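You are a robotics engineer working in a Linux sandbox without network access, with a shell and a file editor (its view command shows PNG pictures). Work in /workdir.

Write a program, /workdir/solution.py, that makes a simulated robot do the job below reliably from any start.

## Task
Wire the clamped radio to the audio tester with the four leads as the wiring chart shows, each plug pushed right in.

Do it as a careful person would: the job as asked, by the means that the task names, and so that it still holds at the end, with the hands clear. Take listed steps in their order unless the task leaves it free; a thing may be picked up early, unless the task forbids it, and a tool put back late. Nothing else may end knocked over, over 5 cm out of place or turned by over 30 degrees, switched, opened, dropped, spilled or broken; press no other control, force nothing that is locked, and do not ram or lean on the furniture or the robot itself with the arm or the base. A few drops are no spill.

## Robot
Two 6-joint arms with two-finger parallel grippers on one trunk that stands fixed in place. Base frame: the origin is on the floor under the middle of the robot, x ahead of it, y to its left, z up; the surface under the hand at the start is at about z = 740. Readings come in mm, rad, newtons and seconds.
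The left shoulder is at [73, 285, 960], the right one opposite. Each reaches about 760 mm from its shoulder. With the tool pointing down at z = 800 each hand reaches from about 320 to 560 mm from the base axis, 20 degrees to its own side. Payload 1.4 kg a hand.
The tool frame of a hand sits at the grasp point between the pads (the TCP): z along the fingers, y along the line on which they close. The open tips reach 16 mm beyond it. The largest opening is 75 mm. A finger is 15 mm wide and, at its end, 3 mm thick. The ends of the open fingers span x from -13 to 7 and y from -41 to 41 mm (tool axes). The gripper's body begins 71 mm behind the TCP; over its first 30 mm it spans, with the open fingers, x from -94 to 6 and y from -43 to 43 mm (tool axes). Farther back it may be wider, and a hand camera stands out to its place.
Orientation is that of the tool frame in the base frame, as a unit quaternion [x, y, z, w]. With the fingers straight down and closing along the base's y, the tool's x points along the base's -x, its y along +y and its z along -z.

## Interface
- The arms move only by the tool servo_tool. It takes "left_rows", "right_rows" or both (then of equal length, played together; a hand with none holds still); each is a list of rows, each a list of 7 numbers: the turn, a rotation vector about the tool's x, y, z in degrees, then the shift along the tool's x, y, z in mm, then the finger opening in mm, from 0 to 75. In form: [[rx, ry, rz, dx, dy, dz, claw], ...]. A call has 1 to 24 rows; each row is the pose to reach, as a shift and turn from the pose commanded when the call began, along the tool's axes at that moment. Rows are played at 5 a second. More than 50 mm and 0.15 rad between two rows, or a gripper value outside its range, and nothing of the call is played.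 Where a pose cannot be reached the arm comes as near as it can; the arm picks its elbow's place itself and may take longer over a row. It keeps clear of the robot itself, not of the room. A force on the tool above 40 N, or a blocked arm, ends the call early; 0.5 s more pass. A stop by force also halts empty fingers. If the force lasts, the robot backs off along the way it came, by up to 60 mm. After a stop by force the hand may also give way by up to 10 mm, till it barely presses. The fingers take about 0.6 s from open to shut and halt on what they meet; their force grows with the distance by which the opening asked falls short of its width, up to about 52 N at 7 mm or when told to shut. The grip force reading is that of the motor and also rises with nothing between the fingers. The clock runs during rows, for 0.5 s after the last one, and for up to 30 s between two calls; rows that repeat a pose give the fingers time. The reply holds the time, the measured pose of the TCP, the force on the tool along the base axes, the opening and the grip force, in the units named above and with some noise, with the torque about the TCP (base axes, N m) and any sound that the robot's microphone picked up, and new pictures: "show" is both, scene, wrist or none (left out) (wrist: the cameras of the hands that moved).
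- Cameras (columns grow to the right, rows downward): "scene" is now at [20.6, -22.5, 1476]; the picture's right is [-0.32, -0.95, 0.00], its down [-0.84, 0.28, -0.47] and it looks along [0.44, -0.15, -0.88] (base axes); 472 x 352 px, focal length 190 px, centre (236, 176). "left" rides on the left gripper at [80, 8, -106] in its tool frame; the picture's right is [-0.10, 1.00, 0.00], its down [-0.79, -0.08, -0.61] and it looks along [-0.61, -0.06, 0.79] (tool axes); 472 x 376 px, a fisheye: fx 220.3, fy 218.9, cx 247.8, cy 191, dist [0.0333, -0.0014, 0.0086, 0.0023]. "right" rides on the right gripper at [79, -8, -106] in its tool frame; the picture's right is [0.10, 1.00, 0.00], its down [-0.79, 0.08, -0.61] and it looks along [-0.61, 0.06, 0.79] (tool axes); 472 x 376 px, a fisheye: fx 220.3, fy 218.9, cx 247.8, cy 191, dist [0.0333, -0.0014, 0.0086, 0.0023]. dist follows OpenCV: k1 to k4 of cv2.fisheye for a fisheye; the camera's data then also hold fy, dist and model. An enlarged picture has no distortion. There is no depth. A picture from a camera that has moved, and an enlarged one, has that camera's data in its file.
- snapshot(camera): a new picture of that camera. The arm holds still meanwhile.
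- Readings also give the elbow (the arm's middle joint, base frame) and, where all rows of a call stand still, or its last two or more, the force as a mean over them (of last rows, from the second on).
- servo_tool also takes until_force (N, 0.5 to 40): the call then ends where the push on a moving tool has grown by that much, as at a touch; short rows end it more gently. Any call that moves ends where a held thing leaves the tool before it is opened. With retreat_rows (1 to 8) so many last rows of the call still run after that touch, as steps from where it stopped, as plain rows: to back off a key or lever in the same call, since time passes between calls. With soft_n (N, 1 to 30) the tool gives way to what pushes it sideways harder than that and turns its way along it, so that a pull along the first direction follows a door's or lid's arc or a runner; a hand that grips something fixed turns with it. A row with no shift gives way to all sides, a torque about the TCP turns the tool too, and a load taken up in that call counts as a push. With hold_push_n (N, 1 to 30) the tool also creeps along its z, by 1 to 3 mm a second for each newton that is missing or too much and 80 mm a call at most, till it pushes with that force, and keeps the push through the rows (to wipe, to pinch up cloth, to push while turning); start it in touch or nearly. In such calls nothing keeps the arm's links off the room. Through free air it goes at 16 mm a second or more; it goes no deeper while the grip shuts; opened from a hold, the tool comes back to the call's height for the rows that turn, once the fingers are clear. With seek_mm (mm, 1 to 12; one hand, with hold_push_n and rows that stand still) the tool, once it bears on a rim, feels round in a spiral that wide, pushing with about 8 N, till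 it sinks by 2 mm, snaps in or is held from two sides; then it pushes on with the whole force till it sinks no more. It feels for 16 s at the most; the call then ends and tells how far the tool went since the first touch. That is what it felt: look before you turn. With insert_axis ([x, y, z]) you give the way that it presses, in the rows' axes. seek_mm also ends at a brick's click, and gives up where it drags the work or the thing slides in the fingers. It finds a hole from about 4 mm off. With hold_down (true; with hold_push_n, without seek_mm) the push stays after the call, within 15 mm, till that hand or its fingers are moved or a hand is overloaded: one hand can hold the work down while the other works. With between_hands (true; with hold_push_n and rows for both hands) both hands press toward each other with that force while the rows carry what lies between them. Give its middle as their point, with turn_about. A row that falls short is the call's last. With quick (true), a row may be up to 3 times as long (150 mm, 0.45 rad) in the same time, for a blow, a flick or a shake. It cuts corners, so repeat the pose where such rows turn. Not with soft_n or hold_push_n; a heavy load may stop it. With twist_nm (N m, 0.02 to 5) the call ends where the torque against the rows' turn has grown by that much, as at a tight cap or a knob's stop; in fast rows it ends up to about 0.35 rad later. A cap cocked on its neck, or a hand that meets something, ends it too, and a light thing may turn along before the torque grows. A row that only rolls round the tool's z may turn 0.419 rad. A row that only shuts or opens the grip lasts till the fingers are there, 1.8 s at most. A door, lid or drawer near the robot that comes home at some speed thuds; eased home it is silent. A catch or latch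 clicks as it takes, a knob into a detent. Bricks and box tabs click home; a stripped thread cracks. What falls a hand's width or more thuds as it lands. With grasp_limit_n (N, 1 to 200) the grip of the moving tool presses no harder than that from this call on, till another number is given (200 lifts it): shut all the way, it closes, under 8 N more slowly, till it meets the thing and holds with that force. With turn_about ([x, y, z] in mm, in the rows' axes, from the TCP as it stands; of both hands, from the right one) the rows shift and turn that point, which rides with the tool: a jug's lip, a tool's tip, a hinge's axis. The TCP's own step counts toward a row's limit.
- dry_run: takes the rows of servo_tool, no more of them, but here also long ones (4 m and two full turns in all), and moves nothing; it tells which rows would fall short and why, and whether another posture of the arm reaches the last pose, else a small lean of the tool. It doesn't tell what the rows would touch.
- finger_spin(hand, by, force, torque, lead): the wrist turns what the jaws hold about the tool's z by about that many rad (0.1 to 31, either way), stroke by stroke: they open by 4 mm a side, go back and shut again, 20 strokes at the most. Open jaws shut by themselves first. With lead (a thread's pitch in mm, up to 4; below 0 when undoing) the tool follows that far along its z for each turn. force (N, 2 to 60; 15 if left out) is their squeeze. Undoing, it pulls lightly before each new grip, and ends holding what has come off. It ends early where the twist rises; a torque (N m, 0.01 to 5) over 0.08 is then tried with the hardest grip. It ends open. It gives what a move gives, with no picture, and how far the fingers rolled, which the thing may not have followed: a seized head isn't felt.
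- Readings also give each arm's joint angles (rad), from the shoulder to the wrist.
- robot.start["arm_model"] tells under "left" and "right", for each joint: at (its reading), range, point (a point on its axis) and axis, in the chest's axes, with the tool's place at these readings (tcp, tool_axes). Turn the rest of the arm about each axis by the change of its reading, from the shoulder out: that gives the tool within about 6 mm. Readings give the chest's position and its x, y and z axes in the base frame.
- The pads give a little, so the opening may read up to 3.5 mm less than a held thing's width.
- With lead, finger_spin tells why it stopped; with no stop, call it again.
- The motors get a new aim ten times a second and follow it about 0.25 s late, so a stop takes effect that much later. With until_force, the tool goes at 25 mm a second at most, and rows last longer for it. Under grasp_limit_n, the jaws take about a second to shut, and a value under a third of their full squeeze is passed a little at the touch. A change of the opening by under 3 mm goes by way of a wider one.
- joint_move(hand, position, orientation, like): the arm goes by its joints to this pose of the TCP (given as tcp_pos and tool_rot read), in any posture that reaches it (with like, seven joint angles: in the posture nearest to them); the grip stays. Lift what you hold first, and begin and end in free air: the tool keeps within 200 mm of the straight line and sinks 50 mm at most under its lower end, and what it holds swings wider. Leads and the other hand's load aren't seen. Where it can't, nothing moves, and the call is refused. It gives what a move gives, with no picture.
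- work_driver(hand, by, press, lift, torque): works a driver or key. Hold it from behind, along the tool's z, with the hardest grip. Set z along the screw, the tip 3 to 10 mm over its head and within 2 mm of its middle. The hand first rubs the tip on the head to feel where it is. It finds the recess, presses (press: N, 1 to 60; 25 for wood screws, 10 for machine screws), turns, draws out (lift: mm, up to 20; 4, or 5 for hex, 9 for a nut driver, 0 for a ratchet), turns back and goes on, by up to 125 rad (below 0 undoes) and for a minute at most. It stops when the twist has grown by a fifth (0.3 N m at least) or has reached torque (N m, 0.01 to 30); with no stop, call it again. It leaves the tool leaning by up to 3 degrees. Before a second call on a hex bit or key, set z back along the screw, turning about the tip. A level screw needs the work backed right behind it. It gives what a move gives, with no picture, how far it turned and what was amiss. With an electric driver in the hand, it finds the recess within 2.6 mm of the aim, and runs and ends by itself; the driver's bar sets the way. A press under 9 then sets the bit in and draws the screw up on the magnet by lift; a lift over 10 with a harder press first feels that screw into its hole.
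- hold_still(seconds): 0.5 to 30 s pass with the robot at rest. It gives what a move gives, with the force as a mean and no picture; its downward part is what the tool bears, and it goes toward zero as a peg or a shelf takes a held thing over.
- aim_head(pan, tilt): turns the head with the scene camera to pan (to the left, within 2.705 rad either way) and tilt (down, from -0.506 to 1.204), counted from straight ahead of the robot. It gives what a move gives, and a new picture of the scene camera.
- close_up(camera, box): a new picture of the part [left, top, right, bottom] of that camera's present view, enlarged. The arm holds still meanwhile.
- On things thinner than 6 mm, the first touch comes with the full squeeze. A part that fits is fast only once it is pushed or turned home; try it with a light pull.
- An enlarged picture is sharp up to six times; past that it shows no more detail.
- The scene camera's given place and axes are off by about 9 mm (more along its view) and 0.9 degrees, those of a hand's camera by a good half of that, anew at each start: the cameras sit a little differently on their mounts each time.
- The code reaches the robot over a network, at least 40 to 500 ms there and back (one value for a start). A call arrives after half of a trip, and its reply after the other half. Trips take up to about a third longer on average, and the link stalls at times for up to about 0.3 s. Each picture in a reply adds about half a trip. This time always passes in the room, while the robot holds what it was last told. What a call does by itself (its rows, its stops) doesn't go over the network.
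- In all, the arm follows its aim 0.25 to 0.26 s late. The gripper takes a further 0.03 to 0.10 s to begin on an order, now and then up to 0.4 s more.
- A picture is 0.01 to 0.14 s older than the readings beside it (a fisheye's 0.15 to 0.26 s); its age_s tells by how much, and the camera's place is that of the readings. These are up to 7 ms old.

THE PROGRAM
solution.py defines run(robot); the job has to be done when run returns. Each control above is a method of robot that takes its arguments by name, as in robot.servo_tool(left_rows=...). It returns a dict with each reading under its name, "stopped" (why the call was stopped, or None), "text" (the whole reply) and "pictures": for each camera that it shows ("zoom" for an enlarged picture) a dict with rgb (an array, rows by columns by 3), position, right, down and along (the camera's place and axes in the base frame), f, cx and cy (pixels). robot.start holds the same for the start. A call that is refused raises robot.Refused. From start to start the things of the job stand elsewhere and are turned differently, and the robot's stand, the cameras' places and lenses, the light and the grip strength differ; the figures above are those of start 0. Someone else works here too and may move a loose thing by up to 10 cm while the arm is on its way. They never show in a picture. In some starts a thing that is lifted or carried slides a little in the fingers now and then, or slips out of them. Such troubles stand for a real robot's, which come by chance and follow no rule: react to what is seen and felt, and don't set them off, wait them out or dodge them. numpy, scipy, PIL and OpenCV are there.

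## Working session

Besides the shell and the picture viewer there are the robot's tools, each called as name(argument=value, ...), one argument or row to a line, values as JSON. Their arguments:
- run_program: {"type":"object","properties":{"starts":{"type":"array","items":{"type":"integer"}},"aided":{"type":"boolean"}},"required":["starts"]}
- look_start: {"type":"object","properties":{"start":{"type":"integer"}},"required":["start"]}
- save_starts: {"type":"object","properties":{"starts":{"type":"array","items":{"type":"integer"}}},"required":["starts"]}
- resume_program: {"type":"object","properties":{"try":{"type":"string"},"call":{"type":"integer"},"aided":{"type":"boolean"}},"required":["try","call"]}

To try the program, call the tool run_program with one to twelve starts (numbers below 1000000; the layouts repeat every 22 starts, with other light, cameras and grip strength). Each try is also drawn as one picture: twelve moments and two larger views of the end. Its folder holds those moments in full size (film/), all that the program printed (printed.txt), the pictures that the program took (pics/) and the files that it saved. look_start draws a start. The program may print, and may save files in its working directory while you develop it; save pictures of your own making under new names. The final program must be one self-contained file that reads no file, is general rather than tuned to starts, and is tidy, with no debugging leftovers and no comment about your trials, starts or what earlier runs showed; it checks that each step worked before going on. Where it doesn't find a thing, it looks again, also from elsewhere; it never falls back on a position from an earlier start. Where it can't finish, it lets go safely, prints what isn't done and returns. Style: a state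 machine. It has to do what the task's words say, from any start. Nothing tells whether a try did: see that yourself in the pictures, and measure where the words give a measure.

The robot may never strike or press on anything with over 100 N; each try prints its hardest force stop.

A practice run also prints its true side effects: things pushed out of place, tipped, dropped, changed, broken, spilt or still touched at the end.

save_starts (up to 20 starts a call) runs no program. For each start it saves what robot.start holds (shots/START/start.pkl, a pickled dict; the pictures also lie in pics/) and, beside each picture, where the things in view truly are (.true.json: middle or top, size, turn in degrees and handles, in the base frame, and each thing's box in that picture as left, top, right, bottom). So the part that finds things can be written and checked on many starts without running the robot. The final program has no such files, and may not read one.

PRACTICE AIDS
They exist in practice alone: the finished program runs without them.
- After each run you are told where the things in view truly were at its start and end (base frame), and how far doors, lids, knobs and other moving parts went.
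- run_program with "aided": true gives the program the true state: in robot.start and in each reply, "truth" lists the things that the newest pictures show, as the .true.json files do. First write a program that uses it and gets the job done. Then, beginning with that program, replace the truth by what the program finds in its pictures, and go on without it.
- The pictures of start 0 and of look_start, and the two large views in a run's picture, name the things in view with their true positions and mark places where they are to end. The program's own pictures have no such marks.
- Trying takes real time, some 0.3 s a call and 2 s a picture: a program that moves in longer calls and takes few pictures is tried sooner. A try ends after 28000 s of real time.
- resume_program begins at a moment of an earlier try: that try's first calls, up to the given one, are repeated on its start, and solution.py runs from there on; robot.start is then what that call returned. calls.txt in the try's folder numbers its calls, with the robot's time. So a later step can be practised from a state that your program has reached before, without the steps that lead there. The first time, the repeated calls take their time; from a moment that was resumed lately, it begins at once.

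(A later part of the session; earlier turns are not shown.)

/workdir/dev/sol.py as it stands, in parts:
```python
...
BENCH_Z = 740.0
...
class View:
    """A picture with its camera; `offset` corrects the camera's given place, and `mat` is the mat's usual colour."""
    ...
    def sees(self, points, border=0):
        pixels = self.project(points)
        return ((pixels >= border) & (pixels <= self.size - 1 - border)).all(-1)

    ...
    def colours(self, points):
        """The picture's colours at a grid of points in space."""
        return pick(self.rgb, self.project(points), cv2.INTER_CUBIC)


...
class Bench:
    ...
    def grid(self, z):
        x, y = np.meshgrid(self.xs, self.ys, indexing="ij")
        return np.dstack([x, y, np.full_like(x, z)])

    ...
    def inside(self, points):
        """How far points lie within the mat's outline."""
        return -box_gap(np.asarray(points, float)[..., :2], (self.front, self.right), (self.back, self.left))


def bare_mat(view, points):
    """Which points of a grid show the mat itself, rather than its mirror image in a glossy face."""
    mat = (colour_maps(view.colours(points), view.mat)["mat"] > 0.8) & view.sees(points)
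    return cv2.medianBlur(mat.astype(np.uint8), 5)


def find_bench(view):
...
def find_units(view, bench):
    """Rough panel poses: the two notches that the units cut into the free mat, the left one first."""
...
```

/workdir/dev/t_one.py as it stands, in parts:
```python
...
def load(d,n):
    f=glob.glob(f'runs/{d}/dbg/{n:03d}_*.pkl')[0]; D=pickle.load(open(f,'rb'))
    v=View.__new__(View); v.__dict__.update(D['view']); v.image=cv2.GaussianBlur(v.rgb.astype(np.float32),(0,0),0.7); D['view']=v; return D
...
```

```bash
cd /workdir; bash dev/brief.sh 025 | grep -v " OK$" ; ls runs/025_start170/pics | head -20
```

```text
== 025_start157
18.3 [4] tug yellow left [421.5 -52.7] by [-114.9  -96.4] |~ !!tug the cable is not seen
55.3 [7] tug yellow right [ 396.7 -149.1] by [-153.2 -128.6] | shut 3.1 6.0
407.9 [78] tug black left [563.  252.8] by [-200.    0.] |~ shut 3.1 5.1
557.4 [110] black left -> tester RELAY lean 35 roll 0 spot [ 282.4 -238.8] -74 at [463.9 228.2] -36 |bbb laid
600.6 [114] black right -> tester lean 25 roll 0 at [ 291.4 -220.3] -72 |bbb h...E.P*. OK b1.0 r1.0 y1.0 r1.0 w1.0 b1.0 y1.0 w1.0
645.9 END seated 8 rounds 14 calls 415 pics 174 real 1394 cpu 154
== 025_start158
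315.6 [65] tug black left [521.2 120.7] by [-200.    0.] | shut 3.2 2.7
352.4 [68] tug black right [349.6  35. ] by [ -34.7 -197. ] | shut 3.1 6.4
443.6 [81] black right -> tester lean 25 roll -21 at [390.6  51.1] 72 |bbb~~~b shut 17.5 10.9 h...E.P*. OK y1.0 r1.0 b1.0 w1.0 y1.0 w1.0 r1.0 b1.0
500.4 END seated 8 rounds 11 calls 318 pics 131 real 1065 cpu 121
== 025_start160
~
297.7 [66] tug black left [406.5 127.4] by [-103.4   37.6] | shut 3.4 3.7
380.1 [80] black left -> tester RELAY lean 0 roll -21 spot [358.5 138.9] 34 at [460.5 116.4] 30 |bbbb shut 17.7 13.9 laid
416.8 [85] black right -> tester lean 35 roll 0 at [363.  141.9] 60 |bbb h...E.< h...E.P*. OK w1.0 r1.0 b1.0 w1.0 r1.0 y1.0 y1.0 b1.0
474.9 END seated 8 rounds 11 calls 328 pics 136 real 1063 cpu 125
== 025_start163
342.2 [98] black left -> radio lean 35 roll 0 at [476.4 270. ] 24 |b~bb~b h??~? !!carry the panel is not recognised
391.7 [108] black left -> radio lean 35 roll -14 at [500.4 214.5] 24 |~~~b~~~bb~~~b shut 16.2 6.5 h~??? !!carry the panel is not recognised
459.8 [117] black left -> radio lean 35 roll 0 at [350.4  97.5] -48 |bbbBB H !!carry the plug is not seen in the fingers
499.4 [124] black left -> radio lean 20 roll -7 at [342.9  93. ] -18 |bbB h??? !!carry the panel is not recognised
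538.9 [132] black right -> radio lean 25 roll 0 at [360.9  91.5] -12 |bbBb h !!carry the plug sits too far back in the fingers
580.2 [138] tug black left [269.5  83.4] by [ 34.7 197. ] | shut 4.6 0.1 !!tug no cable is between the fingers
608.0 [140] black left -> radio lean 20 roll 0 at [353.4  81. ] 66 |~~b replanned (array([20.,  7.]), False) ~~~B~~~bb shut 19.8 10.8 !!grasp the fingers did not shut on the plug alone
659.2 [145] tug black left [294.1  62. ] by [ 34.7 197. ] | shut 3.3 5.4
698.4 [147] black left -> radio lean 30 roll 0 at [407.4 252. ] 42 |~~~b~~~bb shut 19.5 6.0 !!grasp the fingers did not shut on the plug alone
741.4 [151] black left -> radio lean 35 roll 0 at [335.4  85.5] -66 |bb~~~b h??~? !!carry the panel is not recognised
850.9 [173] black left -> radio RELAY lean 10 roll 0 back spot [290.4  96.5] 74 at [383.4 211.5] 114 |bbbb laid
889.2 [178] black right -> radio lean 30 roll 0 at [282.9 123. ] 114 |bbb h....E.P*. OK y1.0 b1.0 r1.0 w1.0 r1.0 b1.0 y1.0 w1.0
938.1 END seated 8 rounds 29 calls 684 pics 274 real 2065 cpu 241
== 025_start165
378.1 [79] tug black left [519.5 101.8] by [-200.    0.] | shut 3.2 2.7
419.4 [82] tug black left [443.   39.9] by [-150.    0.] | shut 3.6 0.3 !!tug no cable is between the fingers
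451.6 [84] black right -> radio lean 35 roll 7 at [524.   82.4] 6 |bb [stop] !!grasp stopped in row 2 (right hand): the force on the t
541.6 [102] black left -> tester RELAY lean 25 roll -21 spot [358.5  91.9] 34 at [591.5  26.9] 12 |bbbb shut 17.6 11.1 laid
581.0 [107] black right -> tester lean 35 roll 0 at [356.   91.4] 36 |bbb h...E.P. [stop].* [stop]~.. OK w1.0 y1.0 b1.0 r1.0 w1.0 y1.0 b1.0 r1.0
642.6 END seated 8 rounds 15 calls 414 pics 175 real 1343 cpu 151
== 025_start167
~
209.6 [37] yellow right -> radio RELAY lean 10 roll -7 spot [ 393.5 -237.2] 0 at [375.5 102.8] 138 |bb~b laid
456.2 [75] tug black left [506.8 321.9] by [-187.9  -68.4] |~ shut 3.2 5.3
552.6 [87] black left -> tester RELAY lean 35 roll -21 spot [ 371.5 -212.2] -34 at [590.  239.3] 0 |~bbbbb shut 17.9 12.1 laid
607.1 [93] black right -> tester lean 25 roll 0 at [ 369.5 -206.2] -66 |bb~b h...E.P*. OK b1.0 b1.0 w1.0 r1.0 w1.0 r1.0 y1.0 y1.0
665.2 END seated 8 rounds 12 calls 372 pics 154 real 1244 cpu 131
== 025_start168
236.2 [55] yellow left -> tester RELAY lean 35 roll 7 spot [ 353.1 -200.8] -34 at [ 263.1 -253.8] -108 |~~~b~~~b~~~b laid
480.0 [102] tug black left [410.7 238. ] by [-141.    51.3] | shut 1.8 49.5
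512.3 [104] tug black left [446.  230.5] by [-141.    51.3] | shut 3.4 2.8
586.4 [116] black right -> tester lean 35 roll 14 at [407.1 218.7] 24 |b~bbbbbbb h.....E.< h...E.P*. OK r1.0 w1.0 b1.0 y1.0 r1.0 w1.0 b1.0 y1.0
660.4 END seated 8 rounds 12 calls 459 pics 197 real 1415 cpu 143
== 025_start169
356.9 [70] tug black left [510.  271.5] by [-187.9  -68.4] | shut 3.2 5.8
457.8 [85] None |
468.4 [86] None |
478.6 [87] None |
488.9 [88] None |
499.3 [89] None |
510.3 [90] None |
520.7 [91] None |
531.2 [92] None |
542.0 [93] None |
551.8 [94] None |
562.6 [95] None |
572.4 [96] None |
582.0 [97] None |
582.0 END seated 7 rounds 21 calls 325 pics 164 real 1205 cpu 203
== 025_start170
!!survey the radio and the tester are not both seen !!survey the radio and the tester are not both seen !!survey the radio and the tester are not both seen !!survey the radio and the tester are not both seen !!survey the radio and the tester are not both seen !!survey the radio and the tester are not both seen !!survey the radio and the tester are not both seen !!survey the radio and the tester are not both seen !!survey the radio and the tester are not both seen !!survey the radio and the tester are not both seen !!survey the radio and the tester are not both seen !!survey the radio and the tester are not both seen !!survey the radio and the tester are not both seen
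28.9 END seated None rounds 13 calls 28 pics 26 real 56 cpu 2
== 025_start172
342.4 [76] black right -> tester lean 30 roll -14 at [476.3  17.1] 12 |bbb shut 16.5 8.3 h...E.P*. OK y1.0 r1.0 y1.0 b1.0 b1.0 w1.0 r1.0 w1.0
387.9 END seated 8 rounds 9 calls 275 pics 117 real 857 cpu 94
== 025_start173
21.9 [4] tug red right [ 458.2 -165.4] by [ -19.1 -108.3] | shut 1.7 48.6
474.5 [86] black right -> tester lean 35 roll 21 at [474.3 144.1] -18 |bbbbb h...E.< h....E.P. [stop] !!push stopped in row 10 (right hand): the force on the t
557.3 [104] black right -> tester lean 30 roll 0 at [ 411.3 -329.9] -48 |bbb h...E.< h.....E.< !!back_off the plug does not go in
627.8 [120] black right -> tester lean 35 roll 0 at [ 415.8 -325.4] -36 |bbb h~....E.P*. OK y1.0 y1.0 b1.0 w1.0 w1.0 r1.0 r1.0 b1.0
683.3 END seated 8 rounds 14 calls 411 pics 170 real 1391 cpu 139
== 025_start174
~
333.6 [55] tug red right [ 385.9 -263.8] by [-114.9  -96.4] |~ shut 3.4 2.2
595.8 [91] black left -> tester RELAY lean 35 roll 7 spot [424.7 -76.6] 0 at [468.7 286.9] -30 |~bbb laid
642.0 [95] black right -> tester lean 35 roll 0 at [417.7 -83.6] 0 |bbbb h....E.P*. OK b1.0 y1.0 y1.0 r1.0 w1.0 w1.0 b1.0 r1.0
701.2 END seated 8 rounds 11 calls 383 pics 165 real 1334 cpu 123
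000_left.json
000_left.png
000_right.json
000_right.png
000_scene.json
000_scene.png
003_scene.json
003_scene.png
004_zoom.json
004_zoom.png
005_scene.json
005_scene.png
006_zoom.json
006_zoom.png
007_scene.json
007_scene.png
008_zoom.json
008_zoom.png
009_scene.json
009_scene.png
```

View /workdir/runs/025_start170/film.png

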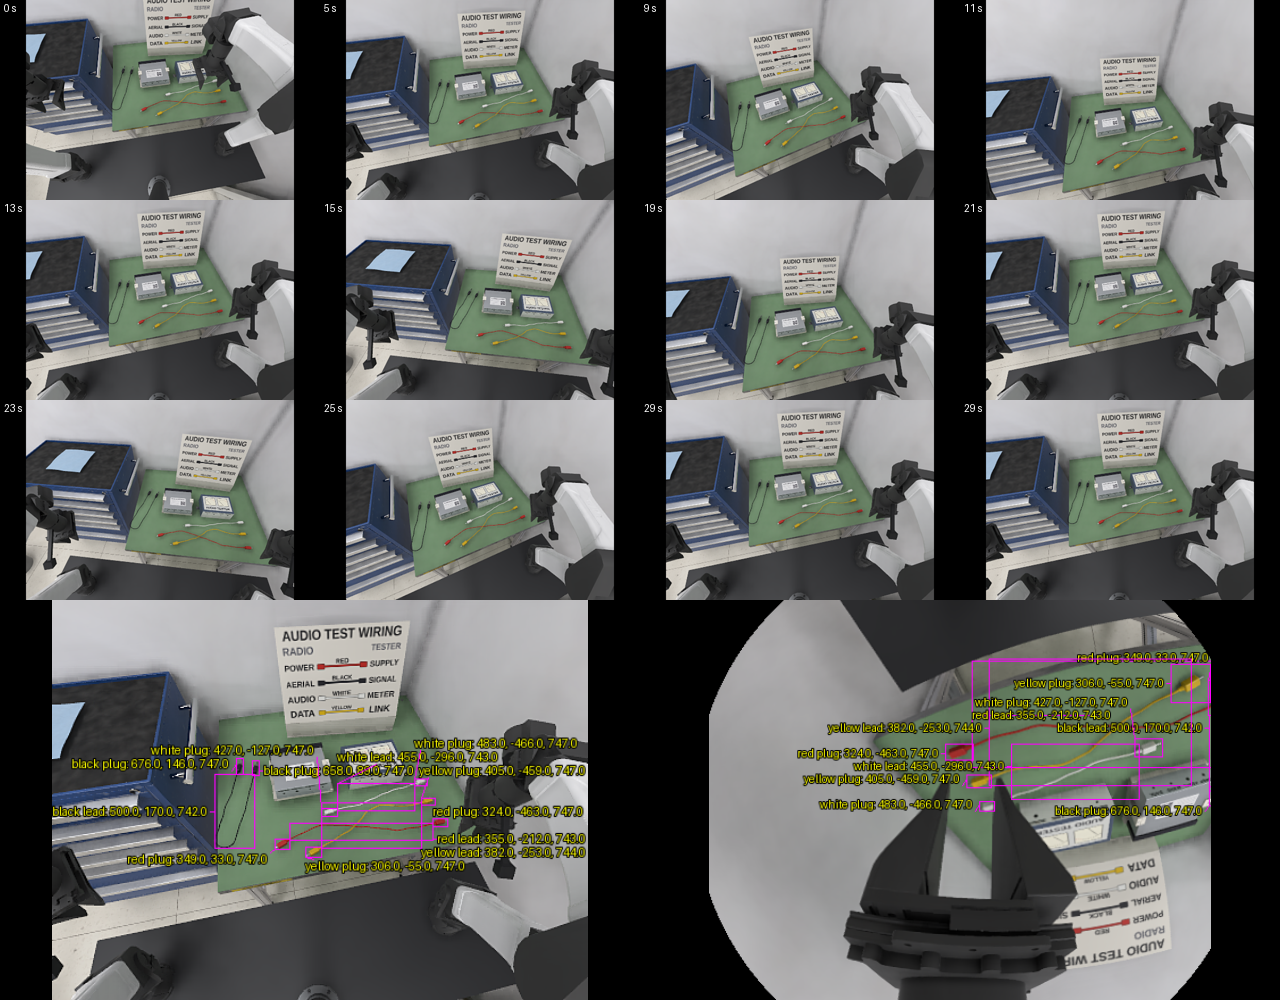

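```bash
cd /workdir && cat dev/t_units.py | head -40; cat runs/025_start170/pics/003_scene.json; cat > /tmp/t2.py <<'E'
import glob,sys,json,numpy as np,cv2
sys.path.insert(0,'dev')
from sol import *
def V(f):
    d=json.load(open(f[:-4]+'.json')); d['rgb']=cv2.imread(f)[:,:,::-1]; return View(d)
s=V('runs/025_start170/pics/003_scene.png'); b=find_bench(s); print(b.front,b.back,b.right,b.left,s.mat)
view=V('runs/025_start170/pics/004_zoom.png'); bench=b
points = bench.grid(BENCH_Z)
other = (1 - bare_mat(view, points)) & (bench.inside(points) > 25) & view.sees(points)
o2 = cv2.morphologyEx(other, cv2.MORPH_OPEN, np.ones((41, 61), np.uint8))
print(find_units(view,b))
cv2.imwrite('tmp/a.png',np.hstack([view.colours(points)[:,:,::-1],np.dstack([other*120,other*120,other*120+o2*130])]))
E
python3 /tmp/t2.py
```

```text
import sys; sys.path.insert(0,'/workdir/dev')
from t_track import *
import json
def pic(f):
    d=json.load(open(f[:-4]+'.json')); d=dict(d); d['rgb']=cv2.imread(f)[:,:,::-1]; return d
def pairs(pat):
    for run in sorted(glob.glob('/workdir/runs/'+pat)):
        fs=sorted(glob.glob(run+'/pics/*.png'))
        for a,b in zip(fs,fs[1:]):
            if a.endswith('scene.png') and not a.endswith('000_scene.png') and b.endswith('zoom.png') and int(os.path.basename(a)[:3])<16: yield a,b
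if __name__=='__main__':
    ims=[]
    for a,b in pairs(sys.argv[1]):
        s,z=View(pic(a)),View(pic(b)); bench=find_bench(s)
        if bench is None: print(a,'no bench'); continue
        U=find_units(z,bench); print(a[14:],'%.0f %.0f %.0f %.0f'%(bench.front,bench.back,bench.right,bench.left),[T[:2,3].round().tolist() for T in U])
        if len(U)!=2 or len(sys.argv)>2:
            points=bench.grid(BENCH_Z); rgb=z.colours(points); other=(1-bare_mat(z,points))&(bench.inside(points)>25)&z.sees(points)
            o=cv2.morphologyEx(other.astype(np.uint8),cv2.MORPH_OPEN,np.ones((41,61),np.uint8)); im=rgb.copy(); im[o>0,0]=255
            ims.append(cv2.resize(im,(378,280)))
    if ims:
        while len(ims)%4: ims.append(ims[0]*0)
        cv2.imwrite('tmp/a.png',np.vstack([np.hstack(ims[k:k+4]) for k in range(0,min(16,len(ims)),4)])[:,:,::-1])
{"position": [29.0, -15.1, 1482.0], "right": [-0.1981, -0.9802, 0.0], "down": [-0.8251, 0.1668, -0.5398], "along": [0.5291, -0.1069, -0.8418], "f": 228.2, "cx": 236.0, "cy": 176.0, "age_s": 0.053}100.0 1099.0 -900.0 699.0 [112. 150. 112.]
[]
```

View /workdir/tmp/a.png

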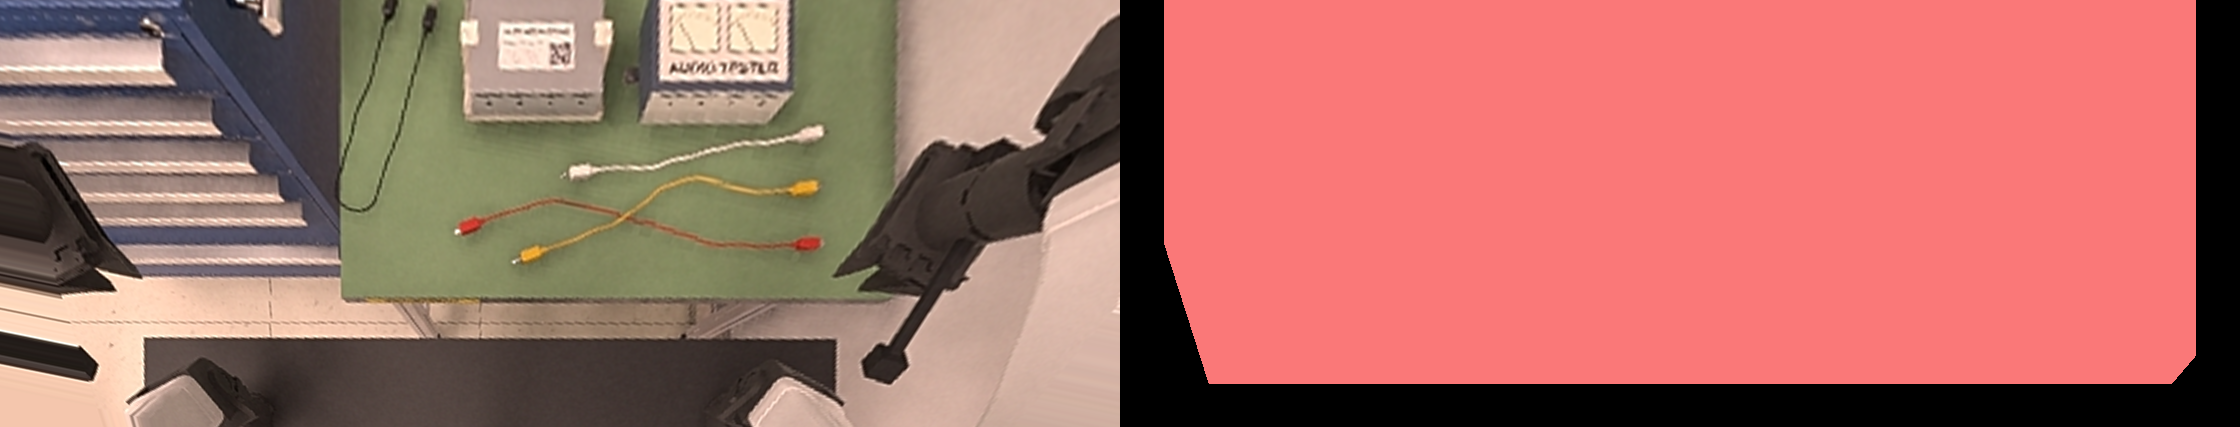

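```bash
cd /workdir; ls; ls dev dev/parts; wc -l dev/parts/*; cat dev/parts/00_head.py dev/parts/10_geometry.py dev/parts/20_view.py
```

```text
dev
pics
runs
shots
solution.py
start0
tmp
dev:
__pycache__
base.py
brief.sh
build.sh
draw.py
exp_pinch.py
gt.py
hook.py
parts
parts_018
parts_019
parts_020
parts_021
parts_023
parts_024
sheet.py
show.py
sol.py
sol_020.py
sub.py
sv.py
t_bench.py
t_bias.py
t_black.py
t_chain.py
t_chain2.py
t_depth.py
t_gt.py
t_hand.py
t_hand2.py
t_lag.py
t_moves.py
t_multi.py
t_one.py
t_pinch.py
t_plan2.py
t_route.py
t_route2.py
t_still.py
t_sway.py
t_tips.py
t_trace.py
t_track.py
t_tug.py
t_units.py
t_why.py
top.py
vis.py

dev/parts:
00_head.py
10_geometry.py
20_view.py
30_scene.py
35_chart.py
40_plug.py
45_panel.py
50_arm.py
60_plan.py
70_machine.py
   49 dev/parts/00_head.py
   85 dev/parts/10_geometry.py
  165 dev/parts/20_view.py
  193 dev/parts/30_scene.py
   73 dev/parts/35_chart.py
  164 dev/parts/40_plug.py
  112 dev/parts/45_panel.py
  227 dev/parts/50_arm.py
  285 dev/parts/60_plan.py
  495 dev/parts/70_machine.py
 1848 total
"""Wire the clamped radio to the audio tester as the wiring chart shows.

Lengths are in mm and angles in rad. A pose is a 4 x 4 matrix in the base frame. A plug's frame sits in the
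middle of its body with x along the pin; a panel's frame sits in the middle of its row of sockets with x into
the unit.
"""
import re
from collections import Counter
from dataclasses import dataclass, replace
from enum import Enum, auto
from itertools import combinations, islice, product

import cv2
import numpy as np
from numpy.linalg import inv, norm
from scipy.optimize import linear_sum_assignment
from scipy.spatial.transform import Rotation

BENCH_Z = 740.0
MAT_RGB = (112.0, 150.0, 112.0)
COLOURS = ("red", "yellow", "white", "black")
UNITS = ("radio", "tester")
ENDS = tuple(product(COLOURS, UNITS))

PLUG_HALF = np.array([15.0, 7.5, 7.5])
PLUG_ROUNDING = 2.5
PLUG_Z = BENCH_Z + PLUG_HALF[2]
GLINT = {"red": 0.15, "yellow": 0.15, "white": 0.05, "black": 0.3}          # of the outline, lost to reflections
PIN_LENGTH = {"red": 10.0, "yellow": 14.0, "white": 14.0, "black": 30.0}
PIN_RADIUS = {"red": 2.75, "yellow": 1.75, "white": 1.75, "black": 3.15}
PIN_SHEEN = 1.4                                                             # rounding of the long pin's visible outline

SOCKETS = np.array([[0.0, y, 0.0] for y in (63, 21, -21, -63)])
SOCKET_Z = BENCH_Z + 46.0
LABEL_Z = 14.3
FACE = {"radio": (88.4, -27.5, 21.7), "tester": (93.8, -44.6, 21.7)}        # half width, foot, top
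HOUSING = {"radio": ((-4, -101, -46), (175, 101, 27)), "tester": ((0, -95, -46), (141, 95, 23))}

FINGER = np.array([[7, 0, 16], [-3, 0, 16], [7, 3, 16], [-3, 3, 16],            # y counts from the pad outward
                   [7, 7, -5], [7, 0, -5], [-23, 0, -5], [-23, 5, -5],
                   [7, 0, -55], [7, 25, -55], [-70, 2, -55], [-70, 25, -55]], float)
FINGER_TIP = np.array([6.5, 1.5, 15.5])

OPEN, PINCH_OPEN = 27.0, 34.0               # the fingers' opening around a plug and around a cable
PLUG_GAP = 14.1                             # the opening that the fingers read when shut on a plug
PINCHED = 3.0                               # the opening that holds a cable without crushing it
LEAST_LEAN = 0.3                            # of the hand, for it to clear the panel while pushing a plug in
HOVER = 60.0                                # above a lying plug, for the first look at it
CARRY_Z, TRAVEL_Z = BENCH_Z + 80, BENCH_Z + 135
# ---------------------------------------------------------------- geometry

def unit(v):
    v = np.asarray(v, float)
    return v / (norm(v, axis=-1, keepdims=True) + 1e-12)


def turn(vector):
    return cv2.Rodrigues(np.asarray(vector, float))[0]


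def turn_of(matrix):
    return Rotation.from_matrix(matrix).as_rotvec()


def pose(position=(0, 0, 0), rotation=None):
    T = np.eye(4)
    T[:3, 3] = position
    if rotation is not None:
        T[:3, :3] = rotation
    return T


def level_pose(position, yaw):
    return pose(position, turn([0, 0, yaw]))


def heading(T):
    return float(np.arctan2(T[1, 0], T[0, 0]))


def wrap(angle):
    return (angle + np.pi) % (2 * np.pi) - np.pi


def place(T, points):
    return np.asarray(points, float) @ T[:3, :3].T + T[:3, 3]


def nudged(T, step):
    """T shifted by step[:3] and turned by step[3:], in its own axes."""
    return T @ pose(step[:3], turn(step[3:6]))


def shifted(T, offset):
    return pose(offset) @ T


def at_height(T, z):
    return shifted(T, [0, 0, z - T[2, 3]])


def apart(A, B):
    """Distance and angle between two poses."""
    return norm(A[:3, 3] - B[:3, 3]), norm(turn_of(A[:3, :3].T @ B[:3, :3]))


def corners(xs, ys, zs):
    return np.array(list(product(xs, ys, zs)), float)


def cuboid(T, low, high):
    return place(T, corners(*zip(low, high)))


def lattice(low, high, step=12.0):
    return corners(*[np.linspace(a, b, int((b - a) / step) + 2) for a, b in zip(low, high)])


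def straight(A, B, stride=40.0):
    """Poses along the straight way from A to B, without A."""
    spin, way = turn_of(B[:3, :3] @ A[:3, :3].T), B[:3, 3] - A[:3, 3]
    n = int(max(1, np.ceil(norm(way) / stride), np.ceil(norm(spin) / 0.145)))
    return [pose(A[:3, 3] + way * k / n, turn(spin * k / n) @ A[:3, :3]) for k in range(1, n + 1)]


def through(*poses, stride=40.0):
    return [T for A, B in zip(poses, poses[1:]) for T in straight(A, B, stride)]


def box_gap(points, low, high):
    """Signed distance of points from an axis-parallel box."""
    d = np.maximum(np.asarray(low) - points, points - np.asarray(high))
    return norm(np.maximum(d, 0), axis=-1) + np.minimum(d.max(-1), 0)

# ---------------------------------------------------------------- pictures

class View:
    """A picture with its camera; `offset` corrects the camera's given place, and `mat` is the mat's usual colour."""

    def __init__(self, picture, offset=(0, 0, 0), mat=MAT_RGB):
        self.rgb = np.ascontiguousarray(picture["rgb"])
        self.origin = np.asarray(picture["position"], float) + offset
        self.axes = np.array([picture["right"], picture["down"], picture["along"]], float)
        self.focal = np.array([picture["f"], picture.get("fy", picture["f"])], float)
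        self.centre = np.array([picture["cx"], picture["cy"]], float) - 0.5
        self.dist = picture["dist"] if picture.get("model") == "fisheye" else None
        self.size = np.array(self.rgb.shape[1::-1])
        self.image = cv2.GaussianBlur(self.rgb.astype(np.float32), (0, 0), 0.7)
        self.mat = mat_colour(self.rgb, mat)

    def _stretch(self, angle):
        return 1 + sum(k * angle ** (2 * n + 2) for n, k in enumerate(self.dist))

    def project(self, points):
        c = (np.asarray(points, float) - self.origin) @ self.axes.T
        if self.dist is None:
            return self.centre + self.focal * c[..., :2] / np.maximum(c[..., 2:], 1e-3)
        r = norm(c[..., :2], axis=-1, keepdims=True) + 1e-9
        angle = np.arctan2(r, c[..., 2:])
        return self.centre + self.focal * c[..., :2] / r * angle * self._stretch(angle)

    def ray(self, pixels):
        xy = (np.asarray(pixels, float) - self.centre) / self.focal
        z = np.ones_like(xy[..., :1])
        if self.dist is not None:
            r = angle = norm(xy, axis=-1, keepdims=True) + 1e-9
            for _ in range(8):
                angle = r / self._stretch(angle)
            xy, z = xy / r * np.sin(angle), np.cos(angle)
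        return unit(np.concatenate([xy, z], -1) @ self.axes)

    def on_level(self, pixels, z):
        ray = self.ray(pixels)
        return self.origin + ray * (z - self.origin[2]) / ray[..., 2:]

    def sees(self, points, border=0):
        pixels = self.project(points)
        return ((pixels >= border) & (pixels <= self.size - 1 - border)).all(-1)

    def frame(self, points):
        """The box of pixels around these points, for an enlarged picture."""
        pixels = self.project(points)
        low = np.clip(pixels.min(0), 0, self.size - 24)
        return [int(v) for v in (*low, *np.clip(pixels.max(0) + 1, low + 24, self.size))]

    def cover(self, *bodies, margin=0):
        """A mask of the pixels that convex bodies, given by their corners, cover."""
        mask = np.zeros(self.rgb.shape[:2], np.uint8)
        for body in bodies:
            cv2.fillConvexPoly(mask, cv2.convexHull(np.clip(self.project(body), -9e3, 9e3).round().astype(np.int32)), 1)
        return cv2.dilate(mask, disc(margin))

    def colours(self, points):
        """The picture's colours at a grid of points in space."""
        return pick(self.rgb, self.project(points), cv2.INTER_CUBIC)


def pick(image, pixels, how=cv2.INTER_LINEAR):
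    grid = np.asarray(pixels, np.float32).reshape(-1, pixels.shape[-2], 2)
    values = cv2.remap(image, grid[..., 0], grid[..., 1], how, borderMode=cv2.BORDER_REPLICATE)
    return values.reshape(pixels.shape[:-1] + image.shape[2:])


def ramp(value, low, high):
    return np.clip((value - low) / (high - low), 0, 1)


def disc(radius):
    return cv2.getStructuringElement(cv2.MORPH_ELLIPSE, (2 * int(radius) + 1,) * 2)


def greenish(rgb):
    r, g, b = np.moveaxis(rgb.astype(np.float32), -1, 0)
    return (g > 1.1 * r) & (g > 1.1 * b) & (g > 40)


def mat_colour(rgb, usual=MAT_RGB):
    green = greenish(rgb) & (rgb[..., 1] > 0.45 * usual[1])
    return np.median(rgb[green], 0) if green.mean() > 0.03 else np.array(usual)


def colour_maps(rgb, mat, vivid=1.0):
    """How much each pixel looks like each lead, and like the mat, whose colour sets the white balance.

    With `vivid` under 1, paler reds, yellows and blacks count too."""
    log = np.log((rgb.astype(np.float32) + 4) / (mat + 4).astype(np.float32))
    light = log[..., 1]
    red = log[..., 0] - light + np.log(MAT_RGB[0] / MAT_RGB[1])
    blue = log[..., 2] - light + np.log(MAT_RGB[2] / MAT_RGB[1])
    grey = ramp(red, -0.2, -0.1) * ramp(red, 0.35, 0.2) * ramp(blue, -0.3, -0.15) * ramp(blue, 0.45, 0.3)
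    return {"red": ramp(red / vivid, 0.25, 0.6) * ramp(blue, -0.6, -0.35),
            "yellow": ramp(blue / vivid, -0.45, -0.8) * ramp(red, -0.15, 0) * ramp(red, 0.75, 0.5),
            "white": grey * ramp(light, -0.35, 0.0),
            "black": ramp(light / vivid, -0.5, -0.9) * np.maximum(ramp(red, -0.34, -0.2), ramp(light, -0.9, -1.2))
            * ramp(red, 0.4, 0.2) * ramp(blue, -0.6, -0.35),
            "grey": grey,
            "mat": ramp(red, -0.1, -0.2) * ramp(blue, -0.1, -0.2)}


def ink(rgb, width):
    """How much darker than their surroundings marks up to `width` pixels wide are."""
    grey = cv2.GaussianBlur(rgb.astype(np.float32).mean(2), (0, 0), 0.8)
    paper = cv2.morphologyEx(grey, cv2.MORPH_CLOSE, np.ones((width, width), np.uint8))
    return 1 - (grey + 4) / (cv2.blur(paper, (5, 5)) + 4)


def outline_misfit(view, T, points, outward, reach, hidden=None, inner=None):
    """Finds a model's outline within `reach` mm of where the pose T puts it.

    Gives a function that tells the misfit (mm) of each point found at a pose, and which points were found.
    `hidden` masks pixels out; in the picture `inner`, the model is brighter than what surrounds it."""
    there = place(T, points)
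    scale = view.focal[0] / norm(there - view.origin, axis=1)
    pixels = view.project(there)
    normal = unit(view.project(there + outward @ T[:3, :3].T) - pixels)
    along = unit(view.project(there + np.cross(outward @ T[:3, :3].T, there - view.origin) * 1e-3) - pixels)
    across = along[:, ::-1] * [1, -1]
    across *= np.sign((across * normal).sum(1, keepdims=True))
    width = max(2.0, reach * scale.mean())
    steps = np.arange(-width - 1.5, width + 1.6, 0.5)
    line = pixels[:, None] + steps[:, None] * across[:, None]
    profile = sum(pick(view.image, line + side * along[:, None]) for side in (-2, 0, 2)) / 3
    rise = norm(profile[:, 4:] - profile[:, :-4], axis=2) / (profile[:, 2:-2].mean(2) + 40) ** 0.5
    if inner is not None:
        fall = pick(inner, line)
        rise *= ramp(fall[:, :-4] - fall[:, 4:], 0, 0.03)
    steps = steps[2:-2]
    best = np.argmax((rise * np.exp(-0.5 * (steps / width) ** 2))[:, 1:-1], 1) + 1
    before, top, after = (rise[np.arange(len(best)), best + k] for k in (-1, 0, 1))
    step = steps[best] + 0.5 * np.clip(0.5 * (before - after) / np.minimum(before - 2 * top + after, -1e-6), -1, 1)
    good = (top > 0.6) & (top >= np.maximum(before, after)) & view.sees(there, 4)
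    if hidden is not None:
        good &= pick(hidden, line).max(1) == 0
    found, across = (pixels + step[:, None] * across)[good], (across / scale[:, None])[good]
    return lambda X: ((view.project(place(X, points[good])) - found) * across).sum(1), good


def point_misfit(view, points, pixels):
    """A function that tells, for a pose, how far (mm) a model's points appear from these pixels."""
    def misfit(X):
        there = place(X, points)
        return ((view.project(there) - pixels) / view.focal * norm(there - view.origin, axis=1)[:, None]).ravel()
    return misfit


def settle(T, misfits, prior, spread):
    """The pose near T that fits best, heeding outliers little.

    `misfits` pairs each misfit function with its noise; `spread` (mm, rad) ties the pose to `prior`."""
    def errors(X):
        D = inv(prior) @ X
        return np.concatenate([np.r_[D[:3, 3], turn_of(D[:3, :3])] / spread] + [f(X) / noise for f, noise in misfits])

    for _ in range(6):
        error = errors(T)
        weight = np.r_[np.ones(6), 1 / np.sqrt(1 + error[6:] ** 2)]
        slope = np.array([errors(nudged(T, step)) - error for step in np.eye(6) * 1e-4]).T / 1e-4
        T = nudged(T, -np.linalg.lstsq(slope * weight[:, None], error * weight, rcond=None)[0])
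    return T
```

```bash
cd /workdir; cat dev/parts/30_scene.py; cat /tmp/t2.py; cat dev/t_units.py
```

```text
# ---------------------------------------------------------------- the bench, seen from the head

class Bench:
    """The mat's outline, and a grid over it for pictures as from straight above."""
    CELL = 1.5

    def __init__(self, front, back, right, left):
        self.front, self.back, self.right, self.left = front, back, right, left
        self.xs = np.arange(min(back, front + 600), front - 40, -self.CELL)
        self.ys = np.arange(left + 40, right - 40, -self.CELL)

    def moved(self, offset):
        return Bench(self.front + offset[0], self.back + offset[0], self.right + offset[1], self.left + offset[1])

    def part(self, near, far, first, last):
        """The corners of a part of the mat: mm from its front edge, and shares of its width from the left."""
        ys = np.interp([first, last], [0, 1], [self.left, self.right])
        return corners([self.front + near, self.front + far], ys, [BENCH_Z])

    def grid(self, z):
        x, y = np.meshgrid(self.xs, self.ys, indexing="ij")
        return np.dstack([x, y, np.full_like(x, z)])

    def cells(self, points):
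        points = np.asarray(points, float)
        return np.stack([self.ys[0] - points[..., 1], self.xs[0] - points[..., 0]], -1) / self.CELL

    def inside(self, points):
        """How far points lie within the mat's outline."""
        return -box_gap(np.asarray(points, float)[..., :2], (self.front, self.right), (self.back, self.left))


def bare_mat(view, points):
    """Which points of a grid show the mat itself, rather than its mirror image in a glossy face."""
    mat = (colour_maps(view.colours(points), view.mat)["mat"] > 0.8) & view.sees(points)
    return cv2.medianBlur(mat.astype(np.uint8), 5)


def find_bench(view):
    x, y = np.meshgrid(np.arange(100.0, 1100, 3), np.arange(-900.0, 700, 3), indexing="ij")
    points = np.dstack([x, y, np.full_like(x, BENCH_Z)])
    mat = bare_mat(view, points)
    labels = cv2.connectedComponents(cv2.morphologyEx(mat, cv2.MORPH_CLOSE, disc(4)))[1]
    green = labels == np.bincount(labels[mat > 0], minlength=2).argmax()
    rows, columns = np.nonzero(green.sum(1) > 60)[0], np.nonzero(green.sum(0) > 40)[0]
    if len(rows) < 100 or len(columns) < 150:
        return None
    return Bench(x[rows[0], 0], x[rows[-1], 0], y[0, columns[0]], y[0, columns[-1]])


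def find_units(view, bench):
    """Rough panel poses: the two notches that the units cut into the free mat, the left one first."""
    points = bench.grid(BENCH_Z)
    other = (1 - bare_mat(view, points)) & (bench.inside(points) > 25) & view.sees(points)
    other = cv2.morphologyEx(other, cv2.MORPH_OPEN, np.ones((41, 61), np.uint8))
    reach = np.where(other.any(0), (other[::-1] > 0).argmax(0), len(other))
    count, labels = cv2.connectedComponents((np.abs(reach - np.percentile(reach, 25)) < 25).astype(np.uint8)[None])
    spans = [np.nonzero(labels[0] == k)[0] for k in range(1, count)]
    return [pose([bench.xs[-1] + bench.CELL * np.median(reach[span]), bench.ys[span].mean(), SOCKET_Z])
            for span in spans if 150 < len(span) * bench.CELL < 260]


def face_grid(panel, cell, half_width, low, high):
    y, z = np.meshgrid(np.arange(half_width, -half_width - 1e-6, -cell), np.arange(high, low - 1e-6, -cell))
    return place(panel, np.dstack([0 * y, y, z]))


def find_holes(view, panel):
    """Pixels of four evenly spaced holes in a row near the supposed panel, from left to right, or None."""
    cell = 0.4
    points = face_grid(panel, cell, 135, -85, 85)
    dark = ink(view.colours(points), int(13 / cell))
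    count, labels, boxes, _ = cv2.connectedComponentsWithStats((dark > 0.35).astype(np.uint8))
    spots = []
    for k in range(1, count):
        width, height, area = boxes[k, 2] * cell, boxes[k, 3] * cell, boxes[k, 4] * cell ** 2
        if 3 < width < 11 and 2.5 < height < 11 and 0.6 < width / height < 1.6 and area > 0.62 * width * height:
            spot = cv2.dilate((labels == k).astype(np.uint8), disc(2))
            rim = cv2.dilate(spot, disc(4)) > spot
            if (dark[rim] > 0.3).mean() < 0.02:
                spots.append(np.average(points[spot > 0], 0, np.clip(dark[spot > 0] - 0.15, 0, 0.3)))
    spots = sorted(spots, key=lambda spot: -spot @ panel[:3, 1])[:24]
    rows = [np.array(row) for row in combinations(spots, 4)]
    rows = [row for row in rows if 33 < norm(row[3] - row[0]) / 3 < 54 and abs(row[3, 2] - row[0, 2]) < 30]
    uneven = [np.abs(np.diff(row, 2, axis=0)).max() for row in rows]
    return view.project(rows[int(np.argmin(uneven))]) if rows and min(uneven) < 4 else None


def top_view(views, bench):
    """The bench as from straight above, pieced together from several pictures."""
    points = bench.grid(PLUG_Z)
    rgb, best = np.zeros(points.shape, np.uint8), np.zeros(points.shape[:2])
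    for view in views:
        pixels = view.project(points)
        worth = np.clip(np.minimum(pixels, view.size - 1 - pixels).min(-1), 0, 30) * view.focal[0]
        better = worth > best
        tile = view.colours(points)
        tile = np.clip(tile * np.array(MAT_RGB) / mat_colour(tile[worth > 0]), 0, 255)
        rgb[better], best[better] = tile[better], worth[better]
    return rgb, best > 0


def plug_stencils(colour, yaw, cell):
    """Weights that favour a body with its cable behind it and none of its colour around it; and those surroundings."""
    reach = int(42 / cell)
    y, x = np.meshgrid(*[np.arange(reach, -reach - 1, -1) * cell] * 2)
    ahead, aside = x * np.cos(yaw) + y * np.sin(yaw), np.abs(y * np.cos(yaw) - x * np.sin(yaw))
    body = (np.abs(ahead) < 15) & (aside < 7)
    tail = (ahead < -17) & (ahead > -34) & (aside < 2.5)
    beside = (ahead < 26) & (ahead > -30) & (aside < 17) & ((aside > 11) | (ahead > 20) & (aside > 4)
                                                            | (ahead < -20) & (aside > 6.5))
    beyond = (ahead > 18) & (ahead < 38) & (aside < 3) & ((colour != "white") | (ahead > 30))
    parts = ((body, 0.85), (tail, 0.15), (beside, -0.6), (beyond, -0.1))
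    return sum(part * weight / part.sum() for part, weight in parts), beside / beside.sum()


class Layout:
    """What lies where on the bench at one moment: each lead's pixels and its loose plugs."""
    LIKELY = 0.62               # the least score of a plug
    PACE = 5.0                  # along a cable

    def __init__(self, views, bench, solids):
        """`solids` are the corners of the things that stand on the bench and hide part of it."""
        self.bench = bench
        self.rgb, seen = top_view(views, bench)
        hidden = np.zeros(seen.shape, np.uint8)
        for solid in solids:
            outline = bench.cells(views[0].on_level(views[0].project(solid), PLUG_Z))
            cv2.fillConvexPoly(hidden, cv2.convexHull(np.round(outline).astype(np.int32)), 1)
        self.seen = seen & (hidden == 0) & (bench.inside(bench.grid(PLUG_Z)) > -3)
        maps = colour_maps(self.rgb, np.array(MAT_RGB))
        self.maps = {colour: (maps[colour] * self.seen).astype(np.float32) for colour in COLOURS}
        self.bare = np.clip(maps["mat"] + maps["red"] + maps["yellow"], 0, 1).astype(np.float32)

    def plugs(self, colour):
        """Up to four likely plugs of one colour as (score, pose), the likeliest first."""
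        yaws, scores = np.radians(np.arange(0, 360, 6)), []
        for yaw in yaws:
            own, around = plug_stencils(colour, yaw, self.bench.CELL)
            scores.append(cv2.filter2D(self.maps[colour], -1, own, borderType=cv2.BORDER_CONSTANT)
                          - 0.6 * ramp(cv2.filter2D(self.bare, -1, around), 0.65, 0.25))
        scores = np.array(scores)
        best, found = scores.max(0), []
        while len(found) < 4 and best.max() > self.LIKELY:
            row, column = np.unravel_index(best.argmax(), best.shape)
            found.append((float(best.max()), level_pose([self.bench.xs[row], self.bench.ys[column], PLUG_Z],
                                                        wrap(yaws[scores[:, row, column].argmax()]))))
            cv2.ellipse(best, (int(column), int(row)), (20, 9), -90 - np.degrees(heading(found[-1][1])), 0, 360, 0, -1)
        return found

    def room(self, colour):
        """For each cell, its distance from the other leads."""
        others = sum(self.maps[other] for other in COLOURS if other != colour) > 0.5
        others = cv2.morphologyEx(others.astype(np.uint8), cv2.MORPH_OPEN, np.ones((2, 2), np.uint8))
        return cv2.distanceTransform(1 - others, cv2.DIST_L2, 3) * self.bench.CELL

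    def crowd(self, colour):
        """For each cell, how much of this lead lies around it."""
        return cv2.filter2D(self.maps[colour], -1, disc(24 / self.bench.CELL).astype(np.float32))

    def at(self, cells, points):
        return pick(cells, self.bench.cells(np.atleast_2d(points)))

    def strand(self, colour, start=None):
        """The points in plain view along a lead, and how far along it each lies.

        It is followed from its point nearest to `start`, or else from its hindmost one, in its longest direction."""
        within = self.bench.inside(self.bench.grid(PLUG_Z)) > 12
        lead = cv2.GaussianBlur(self.maps[colour] * within, (0, 0), 1)
        _, labels, boxes, _ = cv2.connectedComponentsWithStats((lead > 0.35).astype(np.uint8))
        points = self.bench.grid(PLUG_Z)[(labels > 0) & (boxes[labels, 2:4].max(-1) * self.bench.CELL > 40)]
        if not len(points):
            return points, np.zeros(0)
        first = points[0 if start is None else norm((points - start)[:, :2], axis=1).argmin()]
        hidden = within & (~self.seen | (self.room(colour) < 3))
        likely = np.maximum(ramp(lead, 0.1, 0.7), 0.5 * hidden).astype(np.float32)
        trails = [self.follow(likely, first, yaw) for yaw in np.radians(np.arange(0, 360, 45))]
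        trail = max(trails, key=lambda trail: (self.at(lead, trail) > 0.35).sum() + norm(trail[:12][-1] - first) / 2)
        shown = self.at(lead, trail) > 0.35
        return trail[shown], self.PACE * np.nonzero(shown)[0]

    def follow(self, likely, point, yaw):
        """Paces along a line in a map, each time on the arc that suits it best, and so straight over crossings."""
        kinks, bends, _ = corners(np.linspace(-0.45, 0.45, 11), np.linspace(-0.4, 0.4, 9), [0]).T
        turns, trail = kinks[:, None] + bends[:, None] * np.arange(5), [point]
        while len(trail) * self.PACE < 700:
            arcs = trail[-1] + self.PACE * np.cumsum(np.dstack([np.cos(yaw + turns), np.sin(yaw + turns), 0 * turns]), 1)
            scores = self.at(likely, arcs) @ [0.3, 0.25, 0.2, 0.15, 0.1] - 0.25 * np.abs(kinks) - 0.25 * np.abs(bends)
            if scores.max() < 0.25:
                break
            trail.append(arcs[scores.argmax(), 0])
            yaw += kinks[scores.argmax()]
        return np.array(trail)
import glob,sys,json,numpy as np,cv2
sys.path.insert(0,'dev')
from sol import *
def V(f):
    d=json.load(open(f[:-4]+'.json')); d['rgb']=cv2.imread(f)[:,:,::-1]; return View(d)
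s=V('runs/025_start170/pics/003_scene.png'); b=find_bench(s); print(b.front,b.back,b.right,b.left,s.mat)
view=V('runs/025_start170/pics/004_zoom.png'); bench=b
points = bench.grid(BENCH_Z)
other = (1 - bare_mat(view, points)) & (bench.inside(points) > 25) & view.sees(points)
o2 = cv2.morphologyEx(other, cv2.MORPH_OPEN, np.ones((41, 61), np.uint8))
print(find_units(view,b))
cv2.imwrite('tmp/a.png',np.hstack([view.colours(points)[:,:,::-1],np.dstack([other*120,other*120,other*120+o2*130])]))
import sys; sys.path.insert(0,'/workdir/dev')
from t_track import *
import json
def pic(f):
    d=json.load(open(f[:-4]+'.json')); d=dict(d); d['rgb']=cv2.imread(f)[:,:,::-1]; return d
def pairs(pat):
    for run in sorted(glob.glob('/workdir/runs/'+pat)):
        fs=sorted(glob.glob(run+'/pics/*.png'))
        for a,b in zip(fs,fs[1:]):
            if a.endswith('scene.png') and not a.endswith('000_scene.png') and b.endswith('zoom.png') and int(os.path.basename(a)[:3])<16: yield a,b
if __name__=='__main__':
    ims=[]
    for a,b in pairs(sys.argv[1]):
        s,z=View(pic(a)),View(pic(b)); bench=find_bench(s)
        if bench is None: print(a,'no bench'); continue
        U=find_units(z,bench); print(a[14:],'%.0f %.0f %.0f %.0f'%(bench.front,bench.back,bench.right,bench.left),[T[:2,3].round().tolist() for T in U])
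        if len(U)!=2 or len(sys.argv)>2:
            points=bench.grid(BENCH_Z); rgb=z.colours(points); other=(1-bare_mat(z,points))&(bench.inside(points)>25)&z.sees(points)
            o=cv2.morphologyEx(other.astype(np.uint8),cv2.MORPH_OPEN,np.ones((41,61),np.uint8)); im=rgb.copy(); im[o>0,0]=255
            ims.append(cv2.resize(im,(378,280)))
    if ims:
        while len(ims)%4: ims.append(ims[0]*0)
        cv2.imwrite('tmp/a.png',np.vstack([np.hstack(ims[k:k+4]) for k in range(0,min(16,len(ims)),4)])[:,:,::-1])
```

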